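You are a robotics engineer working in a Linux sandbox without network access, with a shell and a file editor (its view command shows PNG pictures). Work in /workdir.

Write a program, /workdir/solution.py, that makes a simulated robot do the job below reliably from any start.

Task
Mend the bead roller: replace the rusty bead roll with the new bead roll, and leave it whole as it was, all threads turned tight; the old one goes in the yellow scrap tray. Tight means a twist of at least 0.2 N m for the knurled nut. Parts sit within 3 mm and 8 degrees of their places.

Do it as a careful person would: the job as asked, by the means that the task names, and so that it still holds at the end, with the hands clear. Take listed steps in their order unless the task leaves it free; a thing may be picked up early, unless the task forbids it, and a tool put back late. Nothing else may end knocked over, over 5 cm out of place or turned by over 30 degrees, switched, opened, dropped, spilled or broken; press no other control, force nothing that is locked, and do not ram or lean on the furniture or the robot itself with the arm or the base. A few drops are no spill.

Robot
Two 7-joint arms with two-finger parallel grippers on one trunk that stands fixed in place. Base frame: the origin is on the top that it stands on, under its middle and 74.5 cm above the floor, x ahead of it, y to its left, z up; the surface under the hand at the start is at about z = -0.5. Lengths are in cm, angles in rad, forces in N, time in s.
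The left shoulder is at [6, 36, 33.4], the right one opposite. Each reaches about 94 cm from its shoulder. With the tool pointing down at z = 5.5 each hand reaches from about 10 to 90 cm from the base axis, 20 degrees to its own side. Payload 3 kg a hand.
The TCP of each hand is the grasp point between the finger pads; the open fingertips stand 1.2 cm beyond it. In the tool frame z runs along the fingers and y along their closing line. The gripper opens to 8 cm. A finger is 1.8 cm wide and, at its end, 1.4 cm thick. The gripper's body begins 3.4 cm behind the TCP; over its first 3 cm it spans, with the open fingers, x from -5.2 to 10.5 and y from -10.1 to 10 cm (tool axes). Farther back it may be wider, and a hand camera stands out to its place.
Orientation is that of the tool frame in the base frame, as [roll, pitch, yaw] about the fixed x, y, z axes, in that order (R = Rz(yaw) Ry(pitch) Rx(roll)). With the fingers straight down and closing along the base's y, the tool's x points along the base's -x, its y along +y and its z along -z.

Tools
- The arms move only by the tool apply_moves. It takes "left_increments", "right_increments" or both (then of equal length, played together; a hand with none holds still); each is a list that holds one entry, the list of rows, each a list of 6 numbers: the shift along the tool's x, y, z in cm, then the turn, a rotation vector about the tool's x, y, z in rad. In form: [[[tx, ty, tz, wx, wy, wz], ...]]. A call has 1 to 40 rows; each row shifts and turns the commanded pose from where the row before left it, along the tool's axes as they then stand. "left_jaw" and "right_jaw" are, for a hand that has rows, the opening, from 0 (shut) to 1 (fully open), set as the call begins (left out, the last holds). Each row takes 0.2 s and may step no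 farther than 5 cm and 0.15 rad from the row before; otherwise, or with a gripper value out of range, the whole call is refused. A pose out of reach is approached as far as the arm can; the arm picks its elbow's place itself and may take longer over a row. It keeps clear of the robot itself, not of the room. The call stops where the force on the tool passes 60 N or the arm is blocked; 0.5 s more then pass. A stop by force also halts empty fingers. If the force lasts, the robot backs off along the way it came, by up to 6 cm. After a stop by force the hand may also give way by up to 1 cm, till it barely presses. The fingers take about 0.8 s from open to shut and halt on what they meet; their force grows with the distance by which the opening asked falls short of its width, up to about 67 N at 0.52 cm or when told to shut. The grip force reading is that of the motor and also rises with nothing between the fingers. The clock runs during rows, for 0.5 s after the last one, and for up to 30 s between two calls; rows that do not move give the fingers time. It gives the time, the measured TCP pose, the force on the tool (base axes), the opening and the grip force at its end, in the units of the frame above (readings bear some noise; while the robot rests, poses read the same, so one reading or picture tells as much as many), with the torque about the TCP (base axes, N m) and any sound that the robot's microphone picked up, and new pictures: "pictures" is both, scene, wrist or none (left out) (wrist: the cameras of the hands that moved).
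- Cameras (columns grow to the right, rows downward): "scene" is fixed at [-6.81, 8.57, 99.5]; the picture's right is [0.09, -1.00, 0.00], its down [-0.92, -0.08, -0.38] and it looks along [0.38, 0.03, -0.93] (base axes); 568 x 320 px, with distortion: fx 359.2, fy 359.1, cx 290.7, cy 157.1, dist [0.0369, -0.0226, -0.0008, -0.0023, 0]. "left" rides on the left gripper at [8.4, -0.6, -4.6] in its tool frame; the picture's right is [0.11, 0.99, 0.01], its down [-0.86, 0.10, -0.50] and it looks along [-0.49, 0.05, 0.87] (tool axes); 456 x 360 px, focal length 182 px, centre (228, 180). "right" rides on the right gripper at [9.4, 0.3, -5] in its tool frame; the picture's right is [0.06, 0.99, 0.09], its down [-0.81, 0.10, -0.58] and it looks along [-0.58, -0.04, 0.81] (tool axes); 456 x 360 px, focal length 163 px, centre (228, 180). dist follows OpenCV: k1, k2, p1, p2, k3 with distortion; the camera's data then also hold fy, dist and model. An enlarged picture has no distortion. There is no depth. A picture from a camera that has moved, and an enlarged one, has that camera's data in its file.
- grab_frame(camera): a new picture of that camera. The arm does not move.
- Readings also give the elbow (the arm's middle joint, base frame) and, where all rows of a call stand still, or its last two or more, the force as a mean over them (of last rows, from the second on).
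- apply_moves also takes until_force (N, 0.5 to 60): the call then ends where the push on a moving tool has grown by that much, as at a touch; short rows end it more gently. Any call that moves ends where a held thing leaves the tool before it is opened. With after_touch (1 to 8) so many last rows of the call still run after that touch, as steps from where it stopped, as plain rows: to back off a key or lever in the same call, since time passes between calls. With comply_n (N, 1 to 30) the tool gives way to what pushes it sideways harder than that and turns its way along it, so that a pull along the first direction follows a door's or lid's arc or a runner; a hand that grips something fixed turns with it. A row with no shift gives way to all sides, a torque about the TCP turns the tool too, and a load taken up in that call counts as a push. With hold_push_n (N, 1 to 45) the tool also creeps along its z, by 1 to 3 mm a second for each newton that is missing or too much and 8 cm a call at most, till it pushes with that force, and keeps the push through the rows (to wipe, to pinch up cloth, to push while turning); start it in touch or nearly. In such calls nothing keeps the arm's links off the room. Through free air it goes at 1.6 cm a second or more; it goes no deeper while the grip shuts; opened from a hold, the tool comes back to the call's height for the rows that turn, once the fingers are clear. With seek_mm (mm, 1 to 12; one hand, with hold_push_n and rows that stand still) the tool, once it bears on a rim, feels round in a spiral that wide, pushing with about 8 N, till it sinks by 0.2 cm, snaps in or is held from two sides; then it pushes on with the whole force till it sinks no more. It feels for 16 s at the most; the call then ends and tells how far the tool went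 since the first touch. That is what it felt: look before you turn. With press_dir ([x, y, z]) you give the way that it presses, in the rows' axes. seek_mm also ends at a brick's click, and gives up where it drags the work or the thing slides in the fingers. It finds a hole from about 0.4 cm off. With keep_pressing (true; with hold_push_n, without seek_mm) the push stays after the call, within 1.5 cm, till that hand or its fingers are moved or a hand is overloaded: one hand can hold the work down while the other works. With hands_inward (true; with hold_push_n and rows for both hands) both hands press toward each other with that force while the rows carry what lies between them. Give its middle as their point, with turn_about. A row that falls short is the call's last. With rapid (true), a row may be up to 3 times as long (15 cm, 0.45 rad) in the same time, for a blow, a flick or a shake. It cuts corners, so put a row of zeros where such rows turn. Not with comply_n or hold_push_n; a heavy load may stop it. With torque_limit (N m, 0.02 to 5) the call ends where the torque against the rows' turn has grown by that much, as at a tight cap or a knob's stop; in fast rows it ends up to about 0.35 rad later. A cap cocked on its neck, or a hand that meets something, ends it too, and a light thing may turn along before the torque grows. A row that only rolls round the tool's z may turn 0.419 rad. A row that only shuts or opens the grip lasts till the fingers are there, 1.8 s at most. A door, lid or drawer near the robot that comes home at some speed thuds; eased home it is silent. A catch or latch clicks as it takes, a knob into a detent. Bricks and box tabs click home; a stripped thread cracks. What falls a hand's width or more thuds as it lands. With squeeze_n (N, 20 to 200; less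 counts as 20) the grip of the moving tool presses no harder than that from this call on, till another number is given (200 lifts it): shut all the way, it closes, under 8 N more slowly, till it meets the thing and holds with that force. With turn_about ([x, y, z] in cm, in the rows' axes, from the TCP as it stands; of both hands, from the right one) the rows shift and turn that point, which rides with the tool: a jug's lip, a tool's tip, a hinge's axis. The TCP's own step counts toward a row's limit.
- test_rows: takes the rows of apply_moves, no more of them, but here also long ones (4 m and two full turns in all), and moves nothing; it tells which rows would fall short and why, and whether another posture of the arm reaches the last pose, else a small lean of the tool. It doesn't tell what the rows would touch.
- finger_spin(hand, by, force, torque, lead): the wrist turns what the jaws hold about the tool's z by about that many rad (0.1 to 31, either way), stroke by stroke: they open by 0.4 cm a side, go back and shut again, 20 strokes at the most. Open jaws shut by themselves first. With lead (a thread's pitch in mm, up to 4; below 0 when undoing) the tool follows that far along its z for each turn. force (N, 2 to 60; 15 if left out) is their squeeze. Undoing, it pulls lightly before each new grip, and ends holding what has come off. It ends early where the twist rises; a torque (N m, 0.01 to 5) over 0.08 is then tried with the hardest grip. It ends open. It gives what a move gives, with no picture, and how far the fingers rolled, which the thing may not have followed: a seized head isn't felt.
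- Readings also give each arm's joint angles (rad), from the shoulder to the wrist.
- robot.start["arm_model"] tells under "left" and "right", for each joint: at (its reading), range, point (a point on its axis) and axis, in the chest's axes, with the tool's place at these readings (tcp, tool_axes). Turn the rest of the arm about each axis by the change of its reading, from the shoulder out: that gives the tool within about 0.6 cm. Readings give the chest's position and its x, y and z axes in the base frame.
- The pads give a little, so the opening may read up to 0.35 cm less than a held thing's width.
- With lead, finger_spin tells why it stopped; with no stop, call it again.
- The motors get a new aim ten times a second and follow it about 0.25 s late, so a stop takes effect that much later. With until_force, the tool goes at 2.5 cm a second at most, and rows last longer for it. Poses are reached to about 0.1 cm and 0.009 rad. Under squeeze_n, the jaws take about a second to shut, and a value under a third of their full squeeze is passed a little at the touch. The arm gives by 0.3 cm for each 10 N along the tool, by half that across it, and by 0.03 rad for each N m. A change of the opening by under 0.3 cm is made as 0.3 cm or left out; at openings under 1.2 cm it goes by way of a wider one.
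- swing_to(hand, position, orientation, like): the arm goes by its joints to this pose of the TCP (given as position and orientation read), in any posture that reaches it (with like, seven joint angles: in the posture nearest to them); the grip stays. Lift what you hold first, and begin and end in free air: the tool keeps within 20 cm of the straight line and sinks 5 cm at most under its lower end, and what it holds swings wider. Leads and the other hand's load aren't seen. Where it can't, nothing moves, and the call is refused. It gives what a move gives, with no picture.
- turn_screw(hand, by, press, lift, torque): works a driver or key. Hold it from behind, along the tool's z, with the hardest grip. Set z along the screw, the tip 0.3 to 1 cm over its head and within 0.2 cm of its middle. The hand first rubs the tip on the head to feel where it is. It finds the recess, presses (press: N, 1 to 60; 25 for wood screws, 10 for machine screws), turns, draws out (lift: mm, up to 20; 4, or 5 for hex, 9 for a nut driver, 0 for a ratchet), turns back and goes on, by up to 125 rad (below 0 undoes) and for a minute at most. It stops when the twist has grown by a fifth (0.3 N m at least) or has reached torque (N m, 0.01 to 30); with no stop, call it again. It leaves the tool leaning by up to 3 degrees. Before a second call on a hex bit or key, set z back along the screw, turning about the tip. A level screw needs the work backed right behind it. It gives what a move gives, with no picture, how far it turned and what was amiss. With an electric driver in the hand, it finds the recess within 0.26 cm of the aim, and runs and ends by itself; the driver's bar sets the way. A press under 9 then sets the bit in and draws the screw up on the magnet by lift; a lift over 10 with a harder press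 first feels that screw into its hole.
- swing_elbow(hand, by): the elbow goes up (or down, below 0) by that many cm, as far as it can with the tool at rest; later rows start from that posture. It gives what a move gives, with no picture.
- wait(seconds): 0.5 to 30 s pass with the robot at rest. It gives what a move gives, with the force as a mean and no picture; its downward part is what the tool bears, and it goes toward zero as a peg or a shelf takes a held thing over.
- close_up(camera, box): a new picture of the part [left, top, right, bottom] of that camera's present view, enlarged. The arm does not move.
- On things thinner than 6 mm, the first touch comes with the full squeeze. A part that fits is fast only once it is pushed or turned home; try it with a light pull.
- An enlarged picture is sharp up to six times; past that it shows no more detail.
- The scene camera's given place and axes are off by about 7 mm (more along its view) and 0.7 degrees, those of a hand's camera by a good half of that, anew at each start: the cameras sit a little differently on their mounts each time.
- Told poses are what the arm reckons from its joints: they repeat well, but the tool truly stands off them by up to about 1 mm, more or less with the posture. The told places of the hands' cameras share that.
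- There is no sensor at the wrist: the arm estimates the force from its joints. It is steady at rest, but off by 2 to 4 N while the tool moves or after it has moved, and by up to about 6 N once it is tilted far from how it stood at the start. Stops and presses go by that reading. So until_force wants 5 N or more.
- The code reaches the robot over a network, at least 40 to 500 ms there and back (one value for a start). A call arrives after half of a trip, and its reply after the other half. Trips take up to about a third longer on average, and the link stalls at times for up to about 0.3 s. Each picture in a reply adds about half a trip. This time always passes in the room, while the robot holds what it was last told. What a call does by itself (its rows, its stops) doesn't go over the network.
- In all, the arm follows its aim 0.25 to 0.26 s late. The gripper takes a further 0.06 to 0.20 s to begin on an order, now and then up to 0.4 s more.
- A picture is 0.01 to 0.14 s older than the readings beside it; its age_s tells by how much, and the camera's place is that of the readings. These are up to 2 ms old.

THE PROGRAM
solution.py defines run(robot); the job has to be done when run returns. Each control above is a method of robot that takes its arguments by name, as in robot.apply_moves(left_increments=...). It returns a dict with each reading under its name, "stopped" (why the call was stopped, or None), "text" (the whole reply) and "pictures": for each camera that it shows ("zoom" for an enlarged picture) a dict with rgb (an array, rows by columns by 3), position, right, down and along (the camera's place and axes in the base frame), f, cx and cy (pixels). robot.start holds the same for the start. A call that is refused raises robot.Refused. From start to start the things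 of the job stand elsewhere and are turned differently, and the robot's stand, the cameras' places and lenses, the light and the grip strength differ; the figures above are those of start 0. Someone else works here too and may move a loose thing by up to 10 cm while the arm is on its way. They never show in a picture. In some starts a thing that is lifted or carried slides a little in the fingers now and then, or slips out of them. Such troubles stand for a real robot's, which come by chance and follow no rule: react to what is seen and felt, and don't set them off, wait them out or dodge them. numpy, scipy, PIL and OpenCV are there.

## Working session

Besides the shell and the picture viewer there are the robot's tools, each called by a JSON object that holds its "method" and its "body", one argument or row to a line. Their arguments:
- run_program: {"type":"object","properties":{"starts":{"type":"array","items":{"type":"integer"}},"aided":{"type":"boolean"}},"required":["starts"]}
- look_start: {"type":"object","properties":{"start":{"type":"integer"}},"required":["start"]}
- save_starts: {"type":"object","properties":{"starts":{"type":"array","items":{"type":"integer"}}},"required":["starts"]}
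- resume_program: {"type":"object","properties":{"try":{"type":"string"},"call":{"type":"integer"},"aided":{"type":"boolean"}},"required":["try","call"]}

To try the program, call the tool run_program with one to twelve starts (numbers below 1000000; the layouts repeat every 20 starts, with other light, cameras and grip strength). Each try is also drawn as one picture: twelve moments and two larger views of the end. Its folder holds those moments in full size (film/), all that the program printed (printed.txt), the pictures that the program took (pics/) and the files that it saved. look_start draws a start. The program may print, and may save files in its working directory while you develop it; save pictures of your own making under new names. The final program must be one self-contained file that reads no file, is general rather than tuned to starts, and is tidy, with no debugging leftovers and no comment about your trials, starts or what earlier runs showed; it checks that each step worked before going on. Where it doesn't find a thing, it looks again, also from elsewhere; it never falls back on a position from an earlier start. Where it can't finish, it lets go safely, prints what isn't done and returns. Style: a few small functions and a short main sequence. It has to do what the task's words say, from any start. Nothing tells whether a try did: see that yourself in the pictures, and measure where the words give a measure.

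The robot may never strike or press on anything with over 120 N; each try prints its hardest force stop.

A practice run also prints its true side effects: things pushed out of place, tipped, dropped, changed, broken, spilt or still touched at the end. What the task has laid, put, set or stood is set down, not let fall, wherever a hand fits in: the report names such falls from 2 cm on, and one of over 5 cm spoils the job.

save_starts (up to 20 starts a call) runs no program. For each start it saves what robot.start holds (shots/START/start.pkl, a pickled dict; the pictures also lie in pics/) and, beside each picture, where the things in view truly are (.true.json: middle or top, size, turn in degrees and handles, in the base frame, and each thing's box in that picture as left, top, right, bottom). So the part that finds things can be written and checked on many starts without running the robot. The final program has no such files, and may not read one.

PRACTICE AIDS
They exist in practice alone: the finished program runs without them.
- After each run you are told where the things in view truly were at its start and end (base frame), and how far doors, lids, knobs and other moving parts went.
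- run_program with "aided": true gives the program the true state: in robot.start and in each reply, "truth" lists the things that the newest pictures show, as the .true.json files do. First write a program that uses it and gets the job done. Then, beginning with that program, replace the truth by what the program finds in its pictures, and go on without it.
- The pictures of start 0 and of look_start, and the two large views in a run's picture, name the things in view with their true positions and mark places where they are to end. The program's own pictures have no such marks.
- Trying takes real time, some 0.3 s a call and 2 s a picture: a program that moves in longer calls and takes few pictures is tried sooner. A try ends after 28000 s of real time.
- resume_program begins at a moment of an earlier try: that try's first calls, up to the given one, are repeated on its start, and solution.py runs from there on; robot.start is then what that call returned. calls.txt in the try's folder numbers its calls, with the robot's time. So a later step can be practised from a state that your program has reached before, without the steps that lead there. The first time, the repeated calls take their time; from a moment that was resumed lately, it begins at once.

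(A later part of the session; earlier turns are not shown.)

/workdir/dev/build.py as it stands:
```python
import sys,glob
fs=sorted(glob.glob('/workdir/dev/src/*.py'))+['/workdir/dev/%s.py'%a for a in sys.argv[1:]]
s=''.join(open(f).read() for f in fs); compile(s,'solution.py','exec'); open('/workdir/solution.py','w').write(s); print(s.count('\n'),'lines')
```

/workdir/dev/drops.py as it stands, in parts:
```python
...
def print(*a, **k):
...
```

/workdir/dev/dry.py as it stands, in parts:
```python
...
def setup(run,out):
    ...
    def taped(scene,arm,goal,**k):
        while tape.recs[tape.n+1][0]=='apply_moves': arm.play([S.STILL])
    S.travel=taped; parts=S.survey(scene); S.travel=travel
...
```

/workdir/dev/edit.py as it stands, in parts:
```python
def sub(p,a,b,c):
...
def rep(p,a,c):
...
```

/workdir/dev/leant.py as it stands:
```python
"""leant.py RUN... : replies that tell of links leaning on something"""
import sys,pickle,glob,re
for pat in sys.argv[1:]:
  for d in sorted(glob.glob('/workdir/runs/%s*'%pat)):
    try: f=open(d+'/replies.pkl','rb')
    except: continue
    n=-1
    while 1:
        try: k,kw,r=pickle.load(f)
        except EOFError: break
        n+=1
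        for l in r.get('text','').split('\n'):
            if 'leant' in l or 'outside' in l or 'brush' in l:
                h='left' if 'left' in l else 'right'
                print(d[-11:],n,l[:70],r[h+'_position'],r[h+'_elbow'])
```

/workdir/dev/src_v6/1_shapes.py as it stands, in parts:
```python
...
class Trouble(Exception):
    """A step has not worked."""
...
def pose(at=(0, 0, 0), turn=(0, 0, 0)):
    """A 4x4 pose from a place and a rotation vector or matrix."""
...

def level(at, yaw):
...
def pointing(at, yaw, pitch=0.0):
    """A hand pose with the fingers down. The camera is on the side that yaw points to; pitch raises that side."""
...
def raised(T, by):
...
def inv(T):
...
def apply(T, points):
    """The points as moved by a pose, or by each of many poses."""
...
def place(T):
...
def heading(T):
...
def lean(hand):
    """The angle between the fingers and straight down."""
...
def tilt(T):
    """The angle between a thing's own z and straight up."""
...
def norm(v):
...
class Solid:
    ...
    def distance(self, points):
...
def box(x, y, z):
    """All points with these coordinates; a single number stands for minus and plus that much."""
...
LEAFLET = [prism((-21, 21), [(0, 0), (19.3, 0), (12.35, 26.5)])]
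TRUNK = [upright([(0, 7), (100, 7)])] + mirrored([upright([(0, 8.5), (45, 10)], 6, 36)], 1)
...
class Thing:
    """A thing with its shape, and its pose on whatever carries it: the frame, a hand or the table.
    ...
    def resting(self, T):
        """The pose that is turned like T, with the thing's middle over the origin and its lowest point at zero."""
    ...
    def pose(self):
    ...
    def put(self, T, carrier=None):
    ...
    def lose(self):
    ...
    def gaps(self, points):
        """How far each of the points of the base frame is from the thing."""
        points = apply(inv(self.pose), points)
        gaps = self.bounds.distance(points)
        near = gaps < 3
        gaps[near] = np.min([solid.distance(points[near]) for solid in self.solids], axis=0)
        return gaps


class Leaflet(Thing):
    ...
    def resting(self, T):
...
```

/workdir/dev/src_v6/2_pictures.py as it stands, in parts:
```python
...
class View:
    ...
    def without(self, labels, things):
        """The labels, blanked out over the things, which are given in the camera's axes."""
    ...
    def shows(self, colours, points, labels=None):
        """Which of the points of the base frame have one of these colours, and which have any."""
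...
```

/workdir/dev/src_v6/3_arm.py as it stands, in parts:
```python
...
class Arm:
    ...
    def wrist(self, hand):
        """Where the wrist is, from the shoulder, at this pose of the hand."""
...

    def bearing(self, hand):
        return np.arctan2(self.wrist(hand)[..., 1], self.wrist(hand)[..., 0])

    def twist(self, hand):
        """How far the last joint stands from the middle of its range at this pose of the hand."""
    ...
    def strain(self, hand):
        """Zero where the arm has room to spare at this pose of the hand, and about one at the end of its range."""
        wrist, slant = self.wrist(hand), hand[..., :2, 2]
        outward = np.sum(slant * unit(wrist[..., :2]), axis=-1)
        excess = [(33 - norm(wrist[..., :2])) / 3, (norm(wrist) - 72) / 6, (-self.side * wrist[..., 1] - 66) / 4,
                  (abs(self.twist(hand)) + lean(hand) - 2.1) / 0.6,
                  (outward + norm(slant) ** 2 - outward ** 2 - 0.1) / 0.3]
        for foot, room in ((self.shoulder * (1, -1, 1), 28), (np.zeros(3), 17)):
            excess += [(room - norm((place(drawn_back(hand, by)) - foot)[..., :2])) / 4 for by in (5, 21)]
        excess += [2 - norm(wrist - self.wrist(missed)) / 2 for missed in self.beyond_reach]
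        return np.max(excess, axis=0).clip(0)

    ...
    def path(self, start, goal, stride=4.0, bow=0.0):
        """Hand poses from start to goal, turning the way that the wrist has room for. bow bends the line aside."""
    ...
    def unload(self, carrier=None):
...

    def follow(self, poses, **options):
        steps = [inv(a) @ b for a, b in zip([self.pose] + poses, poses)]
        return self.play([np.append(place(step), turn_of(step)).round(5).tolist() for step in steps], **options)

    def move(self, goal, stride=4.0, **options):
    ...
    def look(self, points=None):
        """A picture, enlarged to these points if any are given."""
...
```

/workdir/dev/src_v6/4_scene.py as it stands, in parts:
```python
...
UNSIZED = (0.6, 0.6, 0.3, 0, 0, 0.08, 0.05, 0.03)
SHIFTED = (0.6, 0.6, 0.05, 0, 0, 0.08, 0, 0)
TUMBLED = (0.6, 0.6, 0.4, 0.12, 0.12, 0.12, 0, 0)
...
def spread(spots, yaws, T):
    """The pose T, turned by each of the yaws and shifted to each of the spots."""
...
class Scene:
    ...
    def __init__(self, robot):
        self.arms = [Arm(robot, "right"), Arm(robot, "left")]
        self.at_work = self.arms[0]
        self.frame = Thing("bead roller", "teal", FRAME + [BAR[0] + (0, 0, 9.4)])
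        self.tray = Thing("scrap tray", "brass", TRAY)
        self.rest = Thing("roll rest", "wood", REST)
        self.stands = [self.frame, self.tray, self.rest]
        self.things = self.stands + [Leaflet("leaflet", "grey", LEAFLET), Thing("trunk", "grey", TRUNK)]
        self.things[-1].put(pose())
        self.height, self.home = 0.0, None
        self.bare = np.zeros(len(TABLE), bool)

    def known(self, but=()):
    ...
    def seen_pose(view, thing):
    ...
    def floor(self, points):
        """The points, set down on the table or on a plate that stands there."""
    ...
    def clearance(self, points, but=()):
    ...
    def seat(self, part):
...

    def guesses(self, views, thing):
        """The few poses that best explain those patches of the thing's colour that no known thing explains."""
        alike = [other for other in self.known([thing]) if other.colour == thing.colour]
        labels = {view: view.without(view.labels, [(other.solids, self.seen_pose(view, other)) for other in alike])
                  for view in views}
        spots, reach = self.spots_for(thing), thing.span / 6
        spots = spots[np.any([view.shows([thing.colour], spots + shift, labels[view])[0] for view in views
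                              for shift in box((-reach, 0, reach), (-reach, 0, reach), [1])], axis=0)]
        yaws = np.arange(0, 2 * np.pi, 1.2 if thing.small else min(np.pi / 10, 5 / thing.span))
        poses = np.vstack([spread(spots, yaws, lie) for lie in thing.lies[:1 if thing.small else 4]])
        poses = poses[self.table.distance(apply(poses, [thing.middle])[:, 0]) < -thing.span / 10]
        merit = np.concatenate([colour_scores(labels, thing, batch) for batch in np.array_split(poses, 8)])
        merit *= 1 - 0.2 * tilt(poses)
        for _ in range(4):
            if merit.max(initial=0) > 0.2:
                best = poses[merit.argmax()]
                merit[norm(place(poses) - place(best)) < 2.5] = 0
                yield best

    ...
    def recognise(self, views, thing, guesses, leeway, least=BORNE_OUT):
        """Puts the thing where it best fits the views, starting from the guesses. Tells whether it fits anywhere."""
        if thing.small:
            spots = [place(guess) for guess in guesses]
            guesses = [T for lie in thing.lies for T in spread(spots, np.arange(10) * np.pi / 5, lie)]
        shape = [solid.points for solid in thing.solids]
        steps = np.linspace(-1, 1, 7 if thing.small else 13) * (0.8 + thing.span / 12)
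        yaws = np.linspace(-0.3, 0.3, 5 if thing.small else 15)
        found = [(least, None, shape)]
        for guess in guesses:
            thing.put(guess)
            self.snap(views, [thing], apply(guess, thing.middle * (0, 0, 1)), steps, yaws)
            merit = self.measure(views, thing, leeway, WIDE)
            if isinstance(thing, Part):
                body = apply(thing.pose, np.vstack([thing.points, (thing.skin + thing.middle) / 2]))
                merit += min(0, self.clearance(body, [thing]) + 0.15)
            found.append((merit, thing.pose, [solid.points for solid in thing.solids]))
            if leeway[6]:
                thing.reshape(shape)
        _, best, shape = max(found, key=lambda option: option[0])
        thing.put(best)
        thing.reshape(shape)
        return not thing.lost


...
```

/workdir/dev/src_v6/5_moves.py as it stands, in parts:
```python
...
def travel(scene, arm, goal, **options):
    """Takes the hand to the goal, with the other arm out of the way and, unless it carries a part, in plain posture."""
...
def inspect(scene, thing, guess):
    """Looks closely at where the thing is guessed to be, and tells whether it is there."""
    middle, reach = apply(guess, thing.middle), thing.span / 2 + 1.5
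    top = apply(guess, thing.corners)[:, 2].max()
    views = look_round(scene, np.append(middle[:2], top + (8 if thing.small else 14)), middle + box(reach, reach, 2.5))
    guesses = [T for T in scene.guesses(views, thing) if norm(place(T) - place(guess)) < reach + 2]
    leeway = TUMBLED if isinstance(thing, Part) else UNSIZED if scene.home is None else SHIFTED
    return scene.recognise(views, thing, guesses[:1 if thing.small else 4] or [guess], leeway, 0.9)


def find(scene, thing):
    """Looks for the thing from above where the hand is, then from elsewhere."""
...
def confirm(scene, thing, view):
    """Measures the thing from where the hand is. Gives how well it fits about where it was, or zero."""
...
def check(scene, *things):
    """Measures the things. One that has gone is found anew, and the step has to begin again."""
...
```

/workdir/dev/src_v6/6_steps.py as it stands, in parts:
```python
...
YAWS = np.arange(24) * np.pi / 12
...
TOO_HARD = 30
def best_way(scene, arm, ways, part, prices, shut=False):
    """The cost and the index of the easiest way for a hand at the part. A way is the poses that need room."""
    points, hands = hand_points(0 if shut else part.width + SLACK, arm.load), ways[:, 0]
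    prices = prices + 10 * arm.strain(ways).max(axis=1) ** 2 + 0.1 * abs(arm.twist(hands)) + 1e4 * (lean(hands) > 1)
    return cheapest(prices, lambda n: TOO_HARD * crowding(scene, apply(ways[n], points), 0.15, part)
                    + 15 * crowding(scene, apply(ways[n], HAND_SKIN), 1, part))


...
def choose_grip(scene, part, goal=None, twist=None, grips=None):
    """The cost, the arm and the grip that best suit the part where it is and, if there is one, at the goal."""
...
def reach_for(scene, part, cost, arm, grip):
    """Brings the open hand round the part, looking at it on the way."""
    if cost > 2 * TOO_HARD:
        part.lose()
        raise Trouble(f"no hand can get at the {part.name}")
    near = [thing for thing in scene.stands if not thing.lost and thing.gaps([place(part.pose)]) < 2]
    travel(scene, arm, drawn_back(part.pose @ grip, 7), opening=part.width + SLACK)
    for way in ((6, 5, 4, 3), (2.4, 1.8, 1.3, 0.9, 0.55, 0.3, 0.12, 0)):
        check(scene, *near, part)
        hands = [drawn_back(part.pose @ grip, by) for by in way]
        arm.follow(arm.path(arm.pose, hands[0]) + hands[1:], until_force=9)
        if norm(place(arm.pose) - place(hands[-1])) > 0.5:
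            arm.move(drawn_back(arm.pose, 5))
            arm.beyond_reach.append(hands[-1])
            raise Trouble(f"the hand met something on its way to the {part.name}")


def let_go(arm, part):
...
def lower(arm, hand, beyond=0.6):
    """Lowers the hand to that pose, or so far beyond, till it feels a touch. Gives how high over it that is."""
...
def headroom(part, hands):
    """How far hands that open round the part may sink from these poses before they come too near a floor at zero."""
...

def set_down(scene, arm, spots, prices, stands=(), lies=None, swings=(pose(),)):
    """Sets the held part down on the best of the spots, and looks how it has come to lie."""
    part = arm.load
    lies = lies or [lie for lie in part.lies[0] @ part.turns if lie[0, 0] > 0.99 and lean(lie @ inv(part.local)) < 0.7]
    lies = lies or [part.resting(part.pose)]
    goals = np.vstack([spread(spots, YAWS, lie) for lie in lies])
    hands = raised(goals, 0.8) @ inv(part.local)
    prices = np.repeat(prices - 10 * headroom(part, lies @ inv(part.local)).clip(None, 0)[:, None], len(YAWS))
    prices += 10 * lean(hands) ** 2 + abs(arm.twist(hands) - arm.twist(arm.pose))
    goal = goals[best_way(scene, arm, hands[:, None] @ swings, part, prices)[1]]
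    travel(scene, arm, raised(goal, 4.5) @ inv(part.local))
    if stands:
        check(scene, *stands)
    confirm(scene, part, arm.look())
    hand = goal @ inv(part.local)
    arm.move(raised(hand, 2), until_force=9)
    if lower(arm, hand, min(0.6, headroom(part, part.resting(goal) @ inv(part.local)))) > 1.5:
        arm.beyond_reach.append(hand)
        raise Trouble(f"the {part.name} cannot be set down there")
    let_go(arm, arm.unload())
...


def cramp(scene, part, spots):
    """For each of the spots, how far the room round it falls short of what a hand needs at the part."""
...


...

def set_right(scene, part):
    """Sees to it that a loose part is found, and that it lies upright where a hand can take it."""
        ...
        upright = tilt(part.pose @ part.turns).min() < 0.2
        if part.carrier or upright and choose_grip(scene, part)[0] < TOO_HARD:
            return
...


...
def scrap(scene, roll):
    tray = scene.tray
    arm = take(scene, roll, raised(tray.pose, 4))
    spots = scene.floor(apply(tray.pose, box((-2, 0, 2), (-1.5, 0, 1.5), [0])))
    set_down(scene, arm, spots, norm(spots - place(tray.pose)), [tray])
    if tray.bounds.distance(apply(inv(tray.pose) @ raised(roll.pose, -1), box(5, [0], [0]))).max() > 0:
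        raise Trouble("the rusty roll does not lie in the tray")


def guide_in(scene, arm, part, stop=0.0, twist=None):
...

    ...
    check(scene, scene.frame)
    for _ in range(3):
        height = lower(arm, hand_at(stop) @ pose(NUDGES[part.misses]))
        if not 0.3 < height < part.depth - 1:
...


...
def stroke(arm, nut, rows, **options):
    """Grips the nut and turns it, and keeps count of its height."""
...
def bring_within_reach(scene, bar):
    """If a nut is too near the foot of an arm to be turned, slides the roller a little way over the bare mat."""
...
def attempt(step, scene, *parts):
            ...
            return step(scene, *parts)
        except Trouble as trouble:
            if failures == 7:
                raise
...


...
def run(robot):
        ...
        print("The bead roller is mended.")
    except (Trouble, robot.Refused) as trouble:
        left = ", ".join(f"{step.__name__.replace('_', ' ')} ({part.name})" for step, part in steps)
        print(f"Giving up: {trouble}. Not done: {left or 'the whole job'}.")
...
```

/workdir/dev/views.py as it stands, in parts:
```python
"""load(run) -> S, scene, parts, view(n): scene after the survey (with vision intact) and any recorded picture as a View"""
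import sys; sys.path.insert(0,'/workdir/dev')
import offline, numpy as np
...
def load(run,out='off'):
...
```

```bash
cd /workdir && python3 - <<'E'
import sys; sys.path.insert(0,'/workdir/dev')
from edit import *
rep('1_shapes.py','''        """How far each of the points of the base frame is from the thing."""
''','''        """How far each of the points of the base frame is from the thing."""
        if self.lost:
            return np.full(np.shape(points)[:-1], np.inf)
''')
rep('3_arm.py','''    def bearing(self, hand):''','''    def forearm(self, hands):
        """Two points on the forearm for each of these poses of the hand."""
        return self.shoulder + self.wrist(hands)[:, None] * [(0.85, 0.85, 1), (0.7, 0.7, 1)] + [(0, 0, 0), (0, 0, 6)]

    def bearing(self, hand):''')
rep('3_arm.py','''        excess += [2 - norm(wrist - self.wrist(missed)) / 2 for missed in self.beyond_reach]
''','''        for missed in self.beyond_reach:
            fingers = norm(place(hand - missed)) + 2 * norm(np.cross(hand[..., :3, 1], missed[:3, 1]))
            excess += [2 - norm(wrist - self.wrist(missed)) / 2, 2 - fingers]
''')
rep('3_arm.py','''    def follow(self, poses, **options):
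''','''    def follow(self, poses, **options):
        poses = poses and self.path(self.pose, poses[0])[:-1] + poses
''')
rep('4_scene.py','''        self.stands = [self.frame, self.tray, self.rest]
        self.things = self.stands + [Leaflet("leaflet", "grey", LEAFLET), Thing("trunk", "grey", TRUNK)]
''','''        self.leaflet = Leaflet("leaflet", "grey", LEAFLET)
        self.stands = [self.frame, self.tray, self.rest]
        self.things = self.stands + [self.leaflet, Thing("trunk", "grey", TRUNK)]
''')
rep('4_scene.py','''    def guesses(self, views, thing):
        """The few poses that best explain those patches of the thing's colour that no known thing explains."""
''','''    def specks_in_tray(self, views):
        """The spots over the tray's floor that show dark lines, the only sign of a part of the tray's own colour."""
        x, y, _ = self.tray.corners[-1] - 1
        spots, count = apply(self.tray.pose, box(np.arange(-x, x, 0.2), np.arange(-y, y, 0.2), [1.4])), 0
        for view in views:
            others = [(thing.solids[thing is self.tray:], self.seen_pose(view, thing)) for thing in self.known()]
            lines = cv2.morphologyEx(view.tone[..., 1], cv2.MORPH_BLACKHAT, np.ones((5, 5))) > 0.5
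            count += view.shows([self.tray.colour], spots, view.without(view.labels * lines, others))[0]
        return np.repeat(spots, count, axis=0)

    def guesses(self, views, thing):
        """The few poses that best explain those patches of the thing's colour that no known thing explains."""
        if thing.small and not self.tray.lost:
            specks = self.specks_in_tray(views)
            cluster = max((specks[norm(specks - speck) < 1.8] for speck in specks), key=len, default=())
            if len(cluster) > 60:
                yield pose(self.floor(cluster).mean(axis=0))
''')
rep('4_scene.py','self.clearance(body, [thing]) + 0.15','self.clearance(body, [thing, self.leaflet]) + 0.15')
rep('5_moves.py','''    leeway = TUMBLED if isinstance(thing, Part) else UNSIZED if scene.home is None else SHIFTED
''','''    sized = thing is scene.frame and scene.home is not None
    leeway = TUMBLED if isinstance(thing, Part) else SHIFTED if sized else UNSIZED
''')
p='6_steps.py'
rep(p,''' + 1e4 * (lean(hands) > 1)
''',''' + 1e4 * (lean(hands) > 1)
    prices += 3 * (14 - scene.leaflet.gaps(arm.forearm(hands)).min(axis=1)).clip(0)
''')
rep(p,'''if not thing.lost and thing.gaps([place(part.pose)]) < 2]''','''if thing.gaps(apply(part.pose, part.skin)).min() < 2.5]''')
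rep(p,'''        arm.follow(arm.path(arm.pose, hands[0]) + hands[1:], until_force=9)
''','''        arm.follow(hands, until_force=9)
''')
rep(p,'''            arm.beyond_reach.append(hands[-1])
''','''            arm.beyond_reach.append(hands[-1])
            if scene.tray in near:
                scene.tray.lose()
''')
sub(p,'def set_down(','def cramp(','''def lies_in_hand(arm):
    """How the held part may be set down: upright, or else as it hangs now or from an upright hand."""
    part = arm.load
    return ([lie for lie in part.lies[0] @ part.turns if lie[0, 0] > 0.99 and lean(lie @ inv(part.local)) < 0.7]
            or [part.resting(hand @ part.local) for hand in (arm.pose, pointing((0, 0, 0), 0))])


def release(scene, arm):
    """Lets go of the part, and looks how it has come to lie."""
    part = arm.unload()
    let_go(arm, part)
    settled = min(part.pose @ part.turns, key=tilt)
    if tilt(settled) < 0.5:
        part.put(level(scene.floor(apply(settled, [part.middle]))[0], heading(settled)) @ part.lies[0])
    if confirm(scene, part, arm.look()) < 1.1:
        find(scene, part)


def set_down(scene, arm, spots, prices, stands=(), lies=None, swings=(pose(),)):
    """Sets the held part down on the best of the spots."""
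    part, lies = arm.load, np.array(lies or lies_in_hand(arm))
    goals = np.vstack([spread(spots, YAWS, lie) for lie in lies])
    hands = raised(goals, 0.8) @ inv(part.local)
    falls = 0.3 * apply(lies, [part.middle])[:, 0, 2] - headroom(part, lies @ inv(part.local)).clip(None, 0)
    prices = np.repeat(prices + 10 * falls[:, None], len(YAWS))
    prices += 10 * lean(hands) ** 2 + abs(arm.twist(hands) - arm.twist(arm.pose))
    goal = goals[best_way(scene, arm, hands[:, None] @ swings, part, prices)[1]]
    travel(scene, arm, raised(goal, 4.5) @ inv(part.local))
    if stands:
        check(scene, *stands)
    confirm(scene, part, arm.look())
    hand = goal @ inv(part.local)
    beyond = min(0.6, headroom(part, part.resting(goal) @ inv(part.local)))
    if lean(hand) > 1.1 or not arm.move(raised(hand, 2), until_force=9) or lower(arm, hand, beyond) > 1.5:
        arm.beyond_reach.append(hand)
        raise Trouble(f"the {part.name} cannot be set down there")
    release(scene, arm)


''')
rep(p,'''def set_right(scene, part):''','''def scrapped(scene, part):
    """Whether the part is the rusty roll, and lies in the tray."""
    ends = apply(inv(scene.tray.pose) @ raised(part.pose, -1), box(5, [0], [0]))
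    return part.colour == "rust" and scene.tray.bounds.distance(ends).max() < 0


def set_right(scene, part):''')
rep(p,'if part.carrier or upright and','if part.carrier or scrapped(scene, part) or upright and')
rep(p,'''    tray = scene.tray
    arm = take''','''    if scrapped(scene, roll) and choose_grip(scene, roll)[0] > TOO_HARD / 3:
        return
    tray = scene.tray
    arm = take''')
rep(p,'''    if tray.bounds.distance(apply(inv(tray.pose) @ raised(roll.pose, -1), box(5, [0], [0]))).max() > 0:''','''    if not scrapped(scene, roll):''')
rep(p,'''    for _ in range(3):
        stroke(arm, nut, pressing''','''    for _ in range(3 if (nut.local - nut.seat)[2, 3] < nut.depth - 0.25 else 0):
        stroke(arm, nut, pressing''')
rep(p,'''        except Trouble as trouble:
            if failures == 7''','''        except (Trouble, scene.at_work.robot.Refused) as trouble:
            if failures == 7''')
rep(p,'''    except (Trouble, robot.Refused) as trouble:
        left''','''    except Exception as trouble:
        left''')
rep(p,'''    except (Trouble, robot.Refused) as trouble:
        print(f"The hands''','''    except Exception as trouble:
        print(f"The hands''')
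E
grep -h -B1 "> lower" runs/03[3-6]_*/log.txt | grep "until_force': 9" | grep -c stopped;  grep -h -B1 "> lower" runs/03[3-6]_*/log.txt | grep -c "until_force': 9"; grep -B1 "> lower" runs/03[3-6]_*/log.txt | grep "until_force': 9" | grep stopped | cut -c1-30
cat > /tmp/t1.py <<'E'
import sys,re; sys.path.insert(0,'/workdir/dev')
import views, numpy as np, cv2
for run in sys.argv[1:]:
    S,scene,parts,view=views.load(run); out=[]
    for n in [int(l.split()[1]) for l in open('/workdir/runs/%s/log.txt'%run) if '> find' in l or '> inspect' in l][:14]+[299,357]*('81' in run):
        V=view.round(n); specks=scene.specks_in_tray(V)
        cluster = max((specks[S.norm(specks - speck) < 1.8] for speck in specks), key=len, default=())
        if len(cluster): out.append((n,len(cluster),cluster.mean(0).round(1)[:2].tolist()))
    print(run,out)
E
python3 /tmp/t1.py 036_start81 036_start74 036_start76 036_start77 036_start82 036_start83
```

```text
5
366
runs/035_start82/log.txt- 408.
runs/035_start82/log.txt-1405.
runs/036_start76/log.txt-1125.
runs/036_start78/log.txt- 944.
runs/036_start79/log.txt- 743.
036_start81 [(62, 1, [29.3, -10.2]), (177, 6, [28.8, -12.0]), (239, 301, [22.4, -16.0]), (285, 119, [21.8, -15.4]), (299, 169, [21.8, -15.5]), (357, 298, [22.4, -16.3])]
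036_start74 []
036_start76 [(66, 21, [21.3, -8.9]), (78, 11, [20.2, -8.9]), (208, 26, [25.7, -8.5]), (220, 13, [23.3, -8.5]), (322, 10, [25.9, -9.1]), (331, 6, [26.2, -9.4])]
036_start77 [(265, 46, [27.1, -9.3]), (274, 75, [27.1, -10.0]), (296, 82, [34.3, -9.8]), (305, 91, [34.4, -9.3]), (347, 131, [34.7, -9.6])]
036_start82 []
036_start83 [(175, 21, [33.6, -11.0]), (184, 13, [30.8, -9.4])]
```

```bash
cd /workdir && sed -i "s/while tape.recs\[tape.n+1\]\[0\]=='apply_moves': arm.play(\[S.STILL\])/while tape.recs[tape.n+1][0] in('apply_moves','swing_to'):\n            if tape.recs[tape.n+1][0]=='swing_to': tape.n+=1\n            else: arm.play([S.STILL])/" dev/dry.py && cat > dev/monte.py <<'E'
"""monte.py OUT N RUN..: plans the first recovery move for small parts at random places on and round the frame"""
import sys; sys.path.insert(0,'/workdir/dev')
import dry, numpy as np, time
class Done(Exception): pass
for run in sys.argv[3:]:
    S,scene,(nuts,bar,keepers,old,new),kin=dry.setup(run,sys.argv[1]); rng=np.random.default_rng(int(run[-2:]))
    S.bring_within_reach(scene,bar); ba=S.best_arm; log=[]
    def b(scene,ways,part,prices,shut=False):
        c,n,arm=ba(scene,ways,part,prices,shut); log.append('%s%.0f-%.0f s%.1f'%('D' if shut else 'g',c,prices[n],arm.strain(ways[n]).max())); return c,n,arm
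    S.best_arm=b
    def stop(*a,**k): raise Done
    S.travel=stop; tally=''
    for i in range(int(sys.argv[2])):
        isnut=i%3==0; part=nuts[0] if isnut else keepers[0]
        for p in (*nuts,bar,keepers[0]): p.put(None)
        if isnut:
            for p in (bar,keepers[0]): p.put(scene.seat(p),scene.frame)
        turns=[(0,0,0),(0,np.pi,0)]+([] if isnut else [(0,np.pi/2,0),(np.pi/2,0,0)])
        while 1:
            xy=rng.uniform(-1,1,2)*(13,8.5); k=rng.integers(len(turns))
            part.put(S.level(scene.floor(S.apply(scene.frame.pose,[(*xy,0)]))[0],rng.uniform(0,6.28))@part.resting(S.pose(turn=turns[k])))
            if scene.clearance(S.apply(S.raised(part.pose,.1),part.skin),[part])>0.02: break
        log.clear(); t=time.process_time(); at=S.place(part.pose)[:2].round()
        try: S.set_right(scene,part); tally+='.'
        except Done: tally+=log[-1][0]
        except S.Trouble as e: tally+='X'; print('  ',run,i,part.name[:3],'lie',k,xy.round(1),at,log,'%.0fs'%(time.process_time()-t),flush=True)
    print(run,tally,flush=True)
E
(timeout 560 python3 dev/monte.py off 12 036_start73 036_start74 036_start75 036_start76 > /tmp/m1.txt 2>&1 &  timeout 560 python3 dev/monte.py off2 12 036_start77 036_start78 036_start79 036_start80 > /tmp/m2.txt 2>&1; wait); cat /tmp/m1.txt /tmp/m2.txt
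```

```text
036_start73 ggDggg.ggg.g
036_start74 gggggggg.ggg
   036_start75 2 kee lie 0 [12.6 -5.1] [47. 21.] ['g88-9 s0.5', 'D69-10 s2.1'] 47s
036_start75 ..X.gggggg.D
   036_start77 3 knu lie 0 [ 8.1 -5. ] [16.  8.] ['g41-4 s1.5', 'D97-6 s2.4'] 85s
   036_start77 6 knu lie 0 [ 9.4 -4.1] [15.  6.] ['g215-2 s2.1', 'D444-6 s1.9'] 101s
036_start77 .ggXggXggggg
036_start78 .ggggggggDgg
036_start79 gggg.ggggggg
```

```bash
cd /workdir
awk 'length>120' dev/src/*.py; timeout 500 python3 dev/dry.py off 036_start76 036_start81 | cut -c1-250; python3 dev/build.py debug
```

```text
036_start76 3.1r 2.6r 4.9l 0.2r 0.2r 0.2r 4.8l 26.3l 4.0l 0.3r 3.1r 0.2r 0.7r 1.8r 3.1l 4.1l 0.1r | knu[18  0] knu[39 42] bri[ 45 -36] kee[27  0] kee[33 24] new[36 54] | clear (1.25, 0.0, 47) strain (1.85, 1.35, 116)
036_start81 2.4r 1.6r 0.2r 0.2r 0.2r 5.2l 9.6r 0.2r 0.2r 0.2r 0.0r 1.4r 1.5r 2.2r | knu[30  0] knu[33 24] bri[ 42 -30] kee[ 39 -24] kee[ 48 -24] | clear (1.51, 0.0, 42) strain (3.14, 0.83, 110)
1682 lines
```

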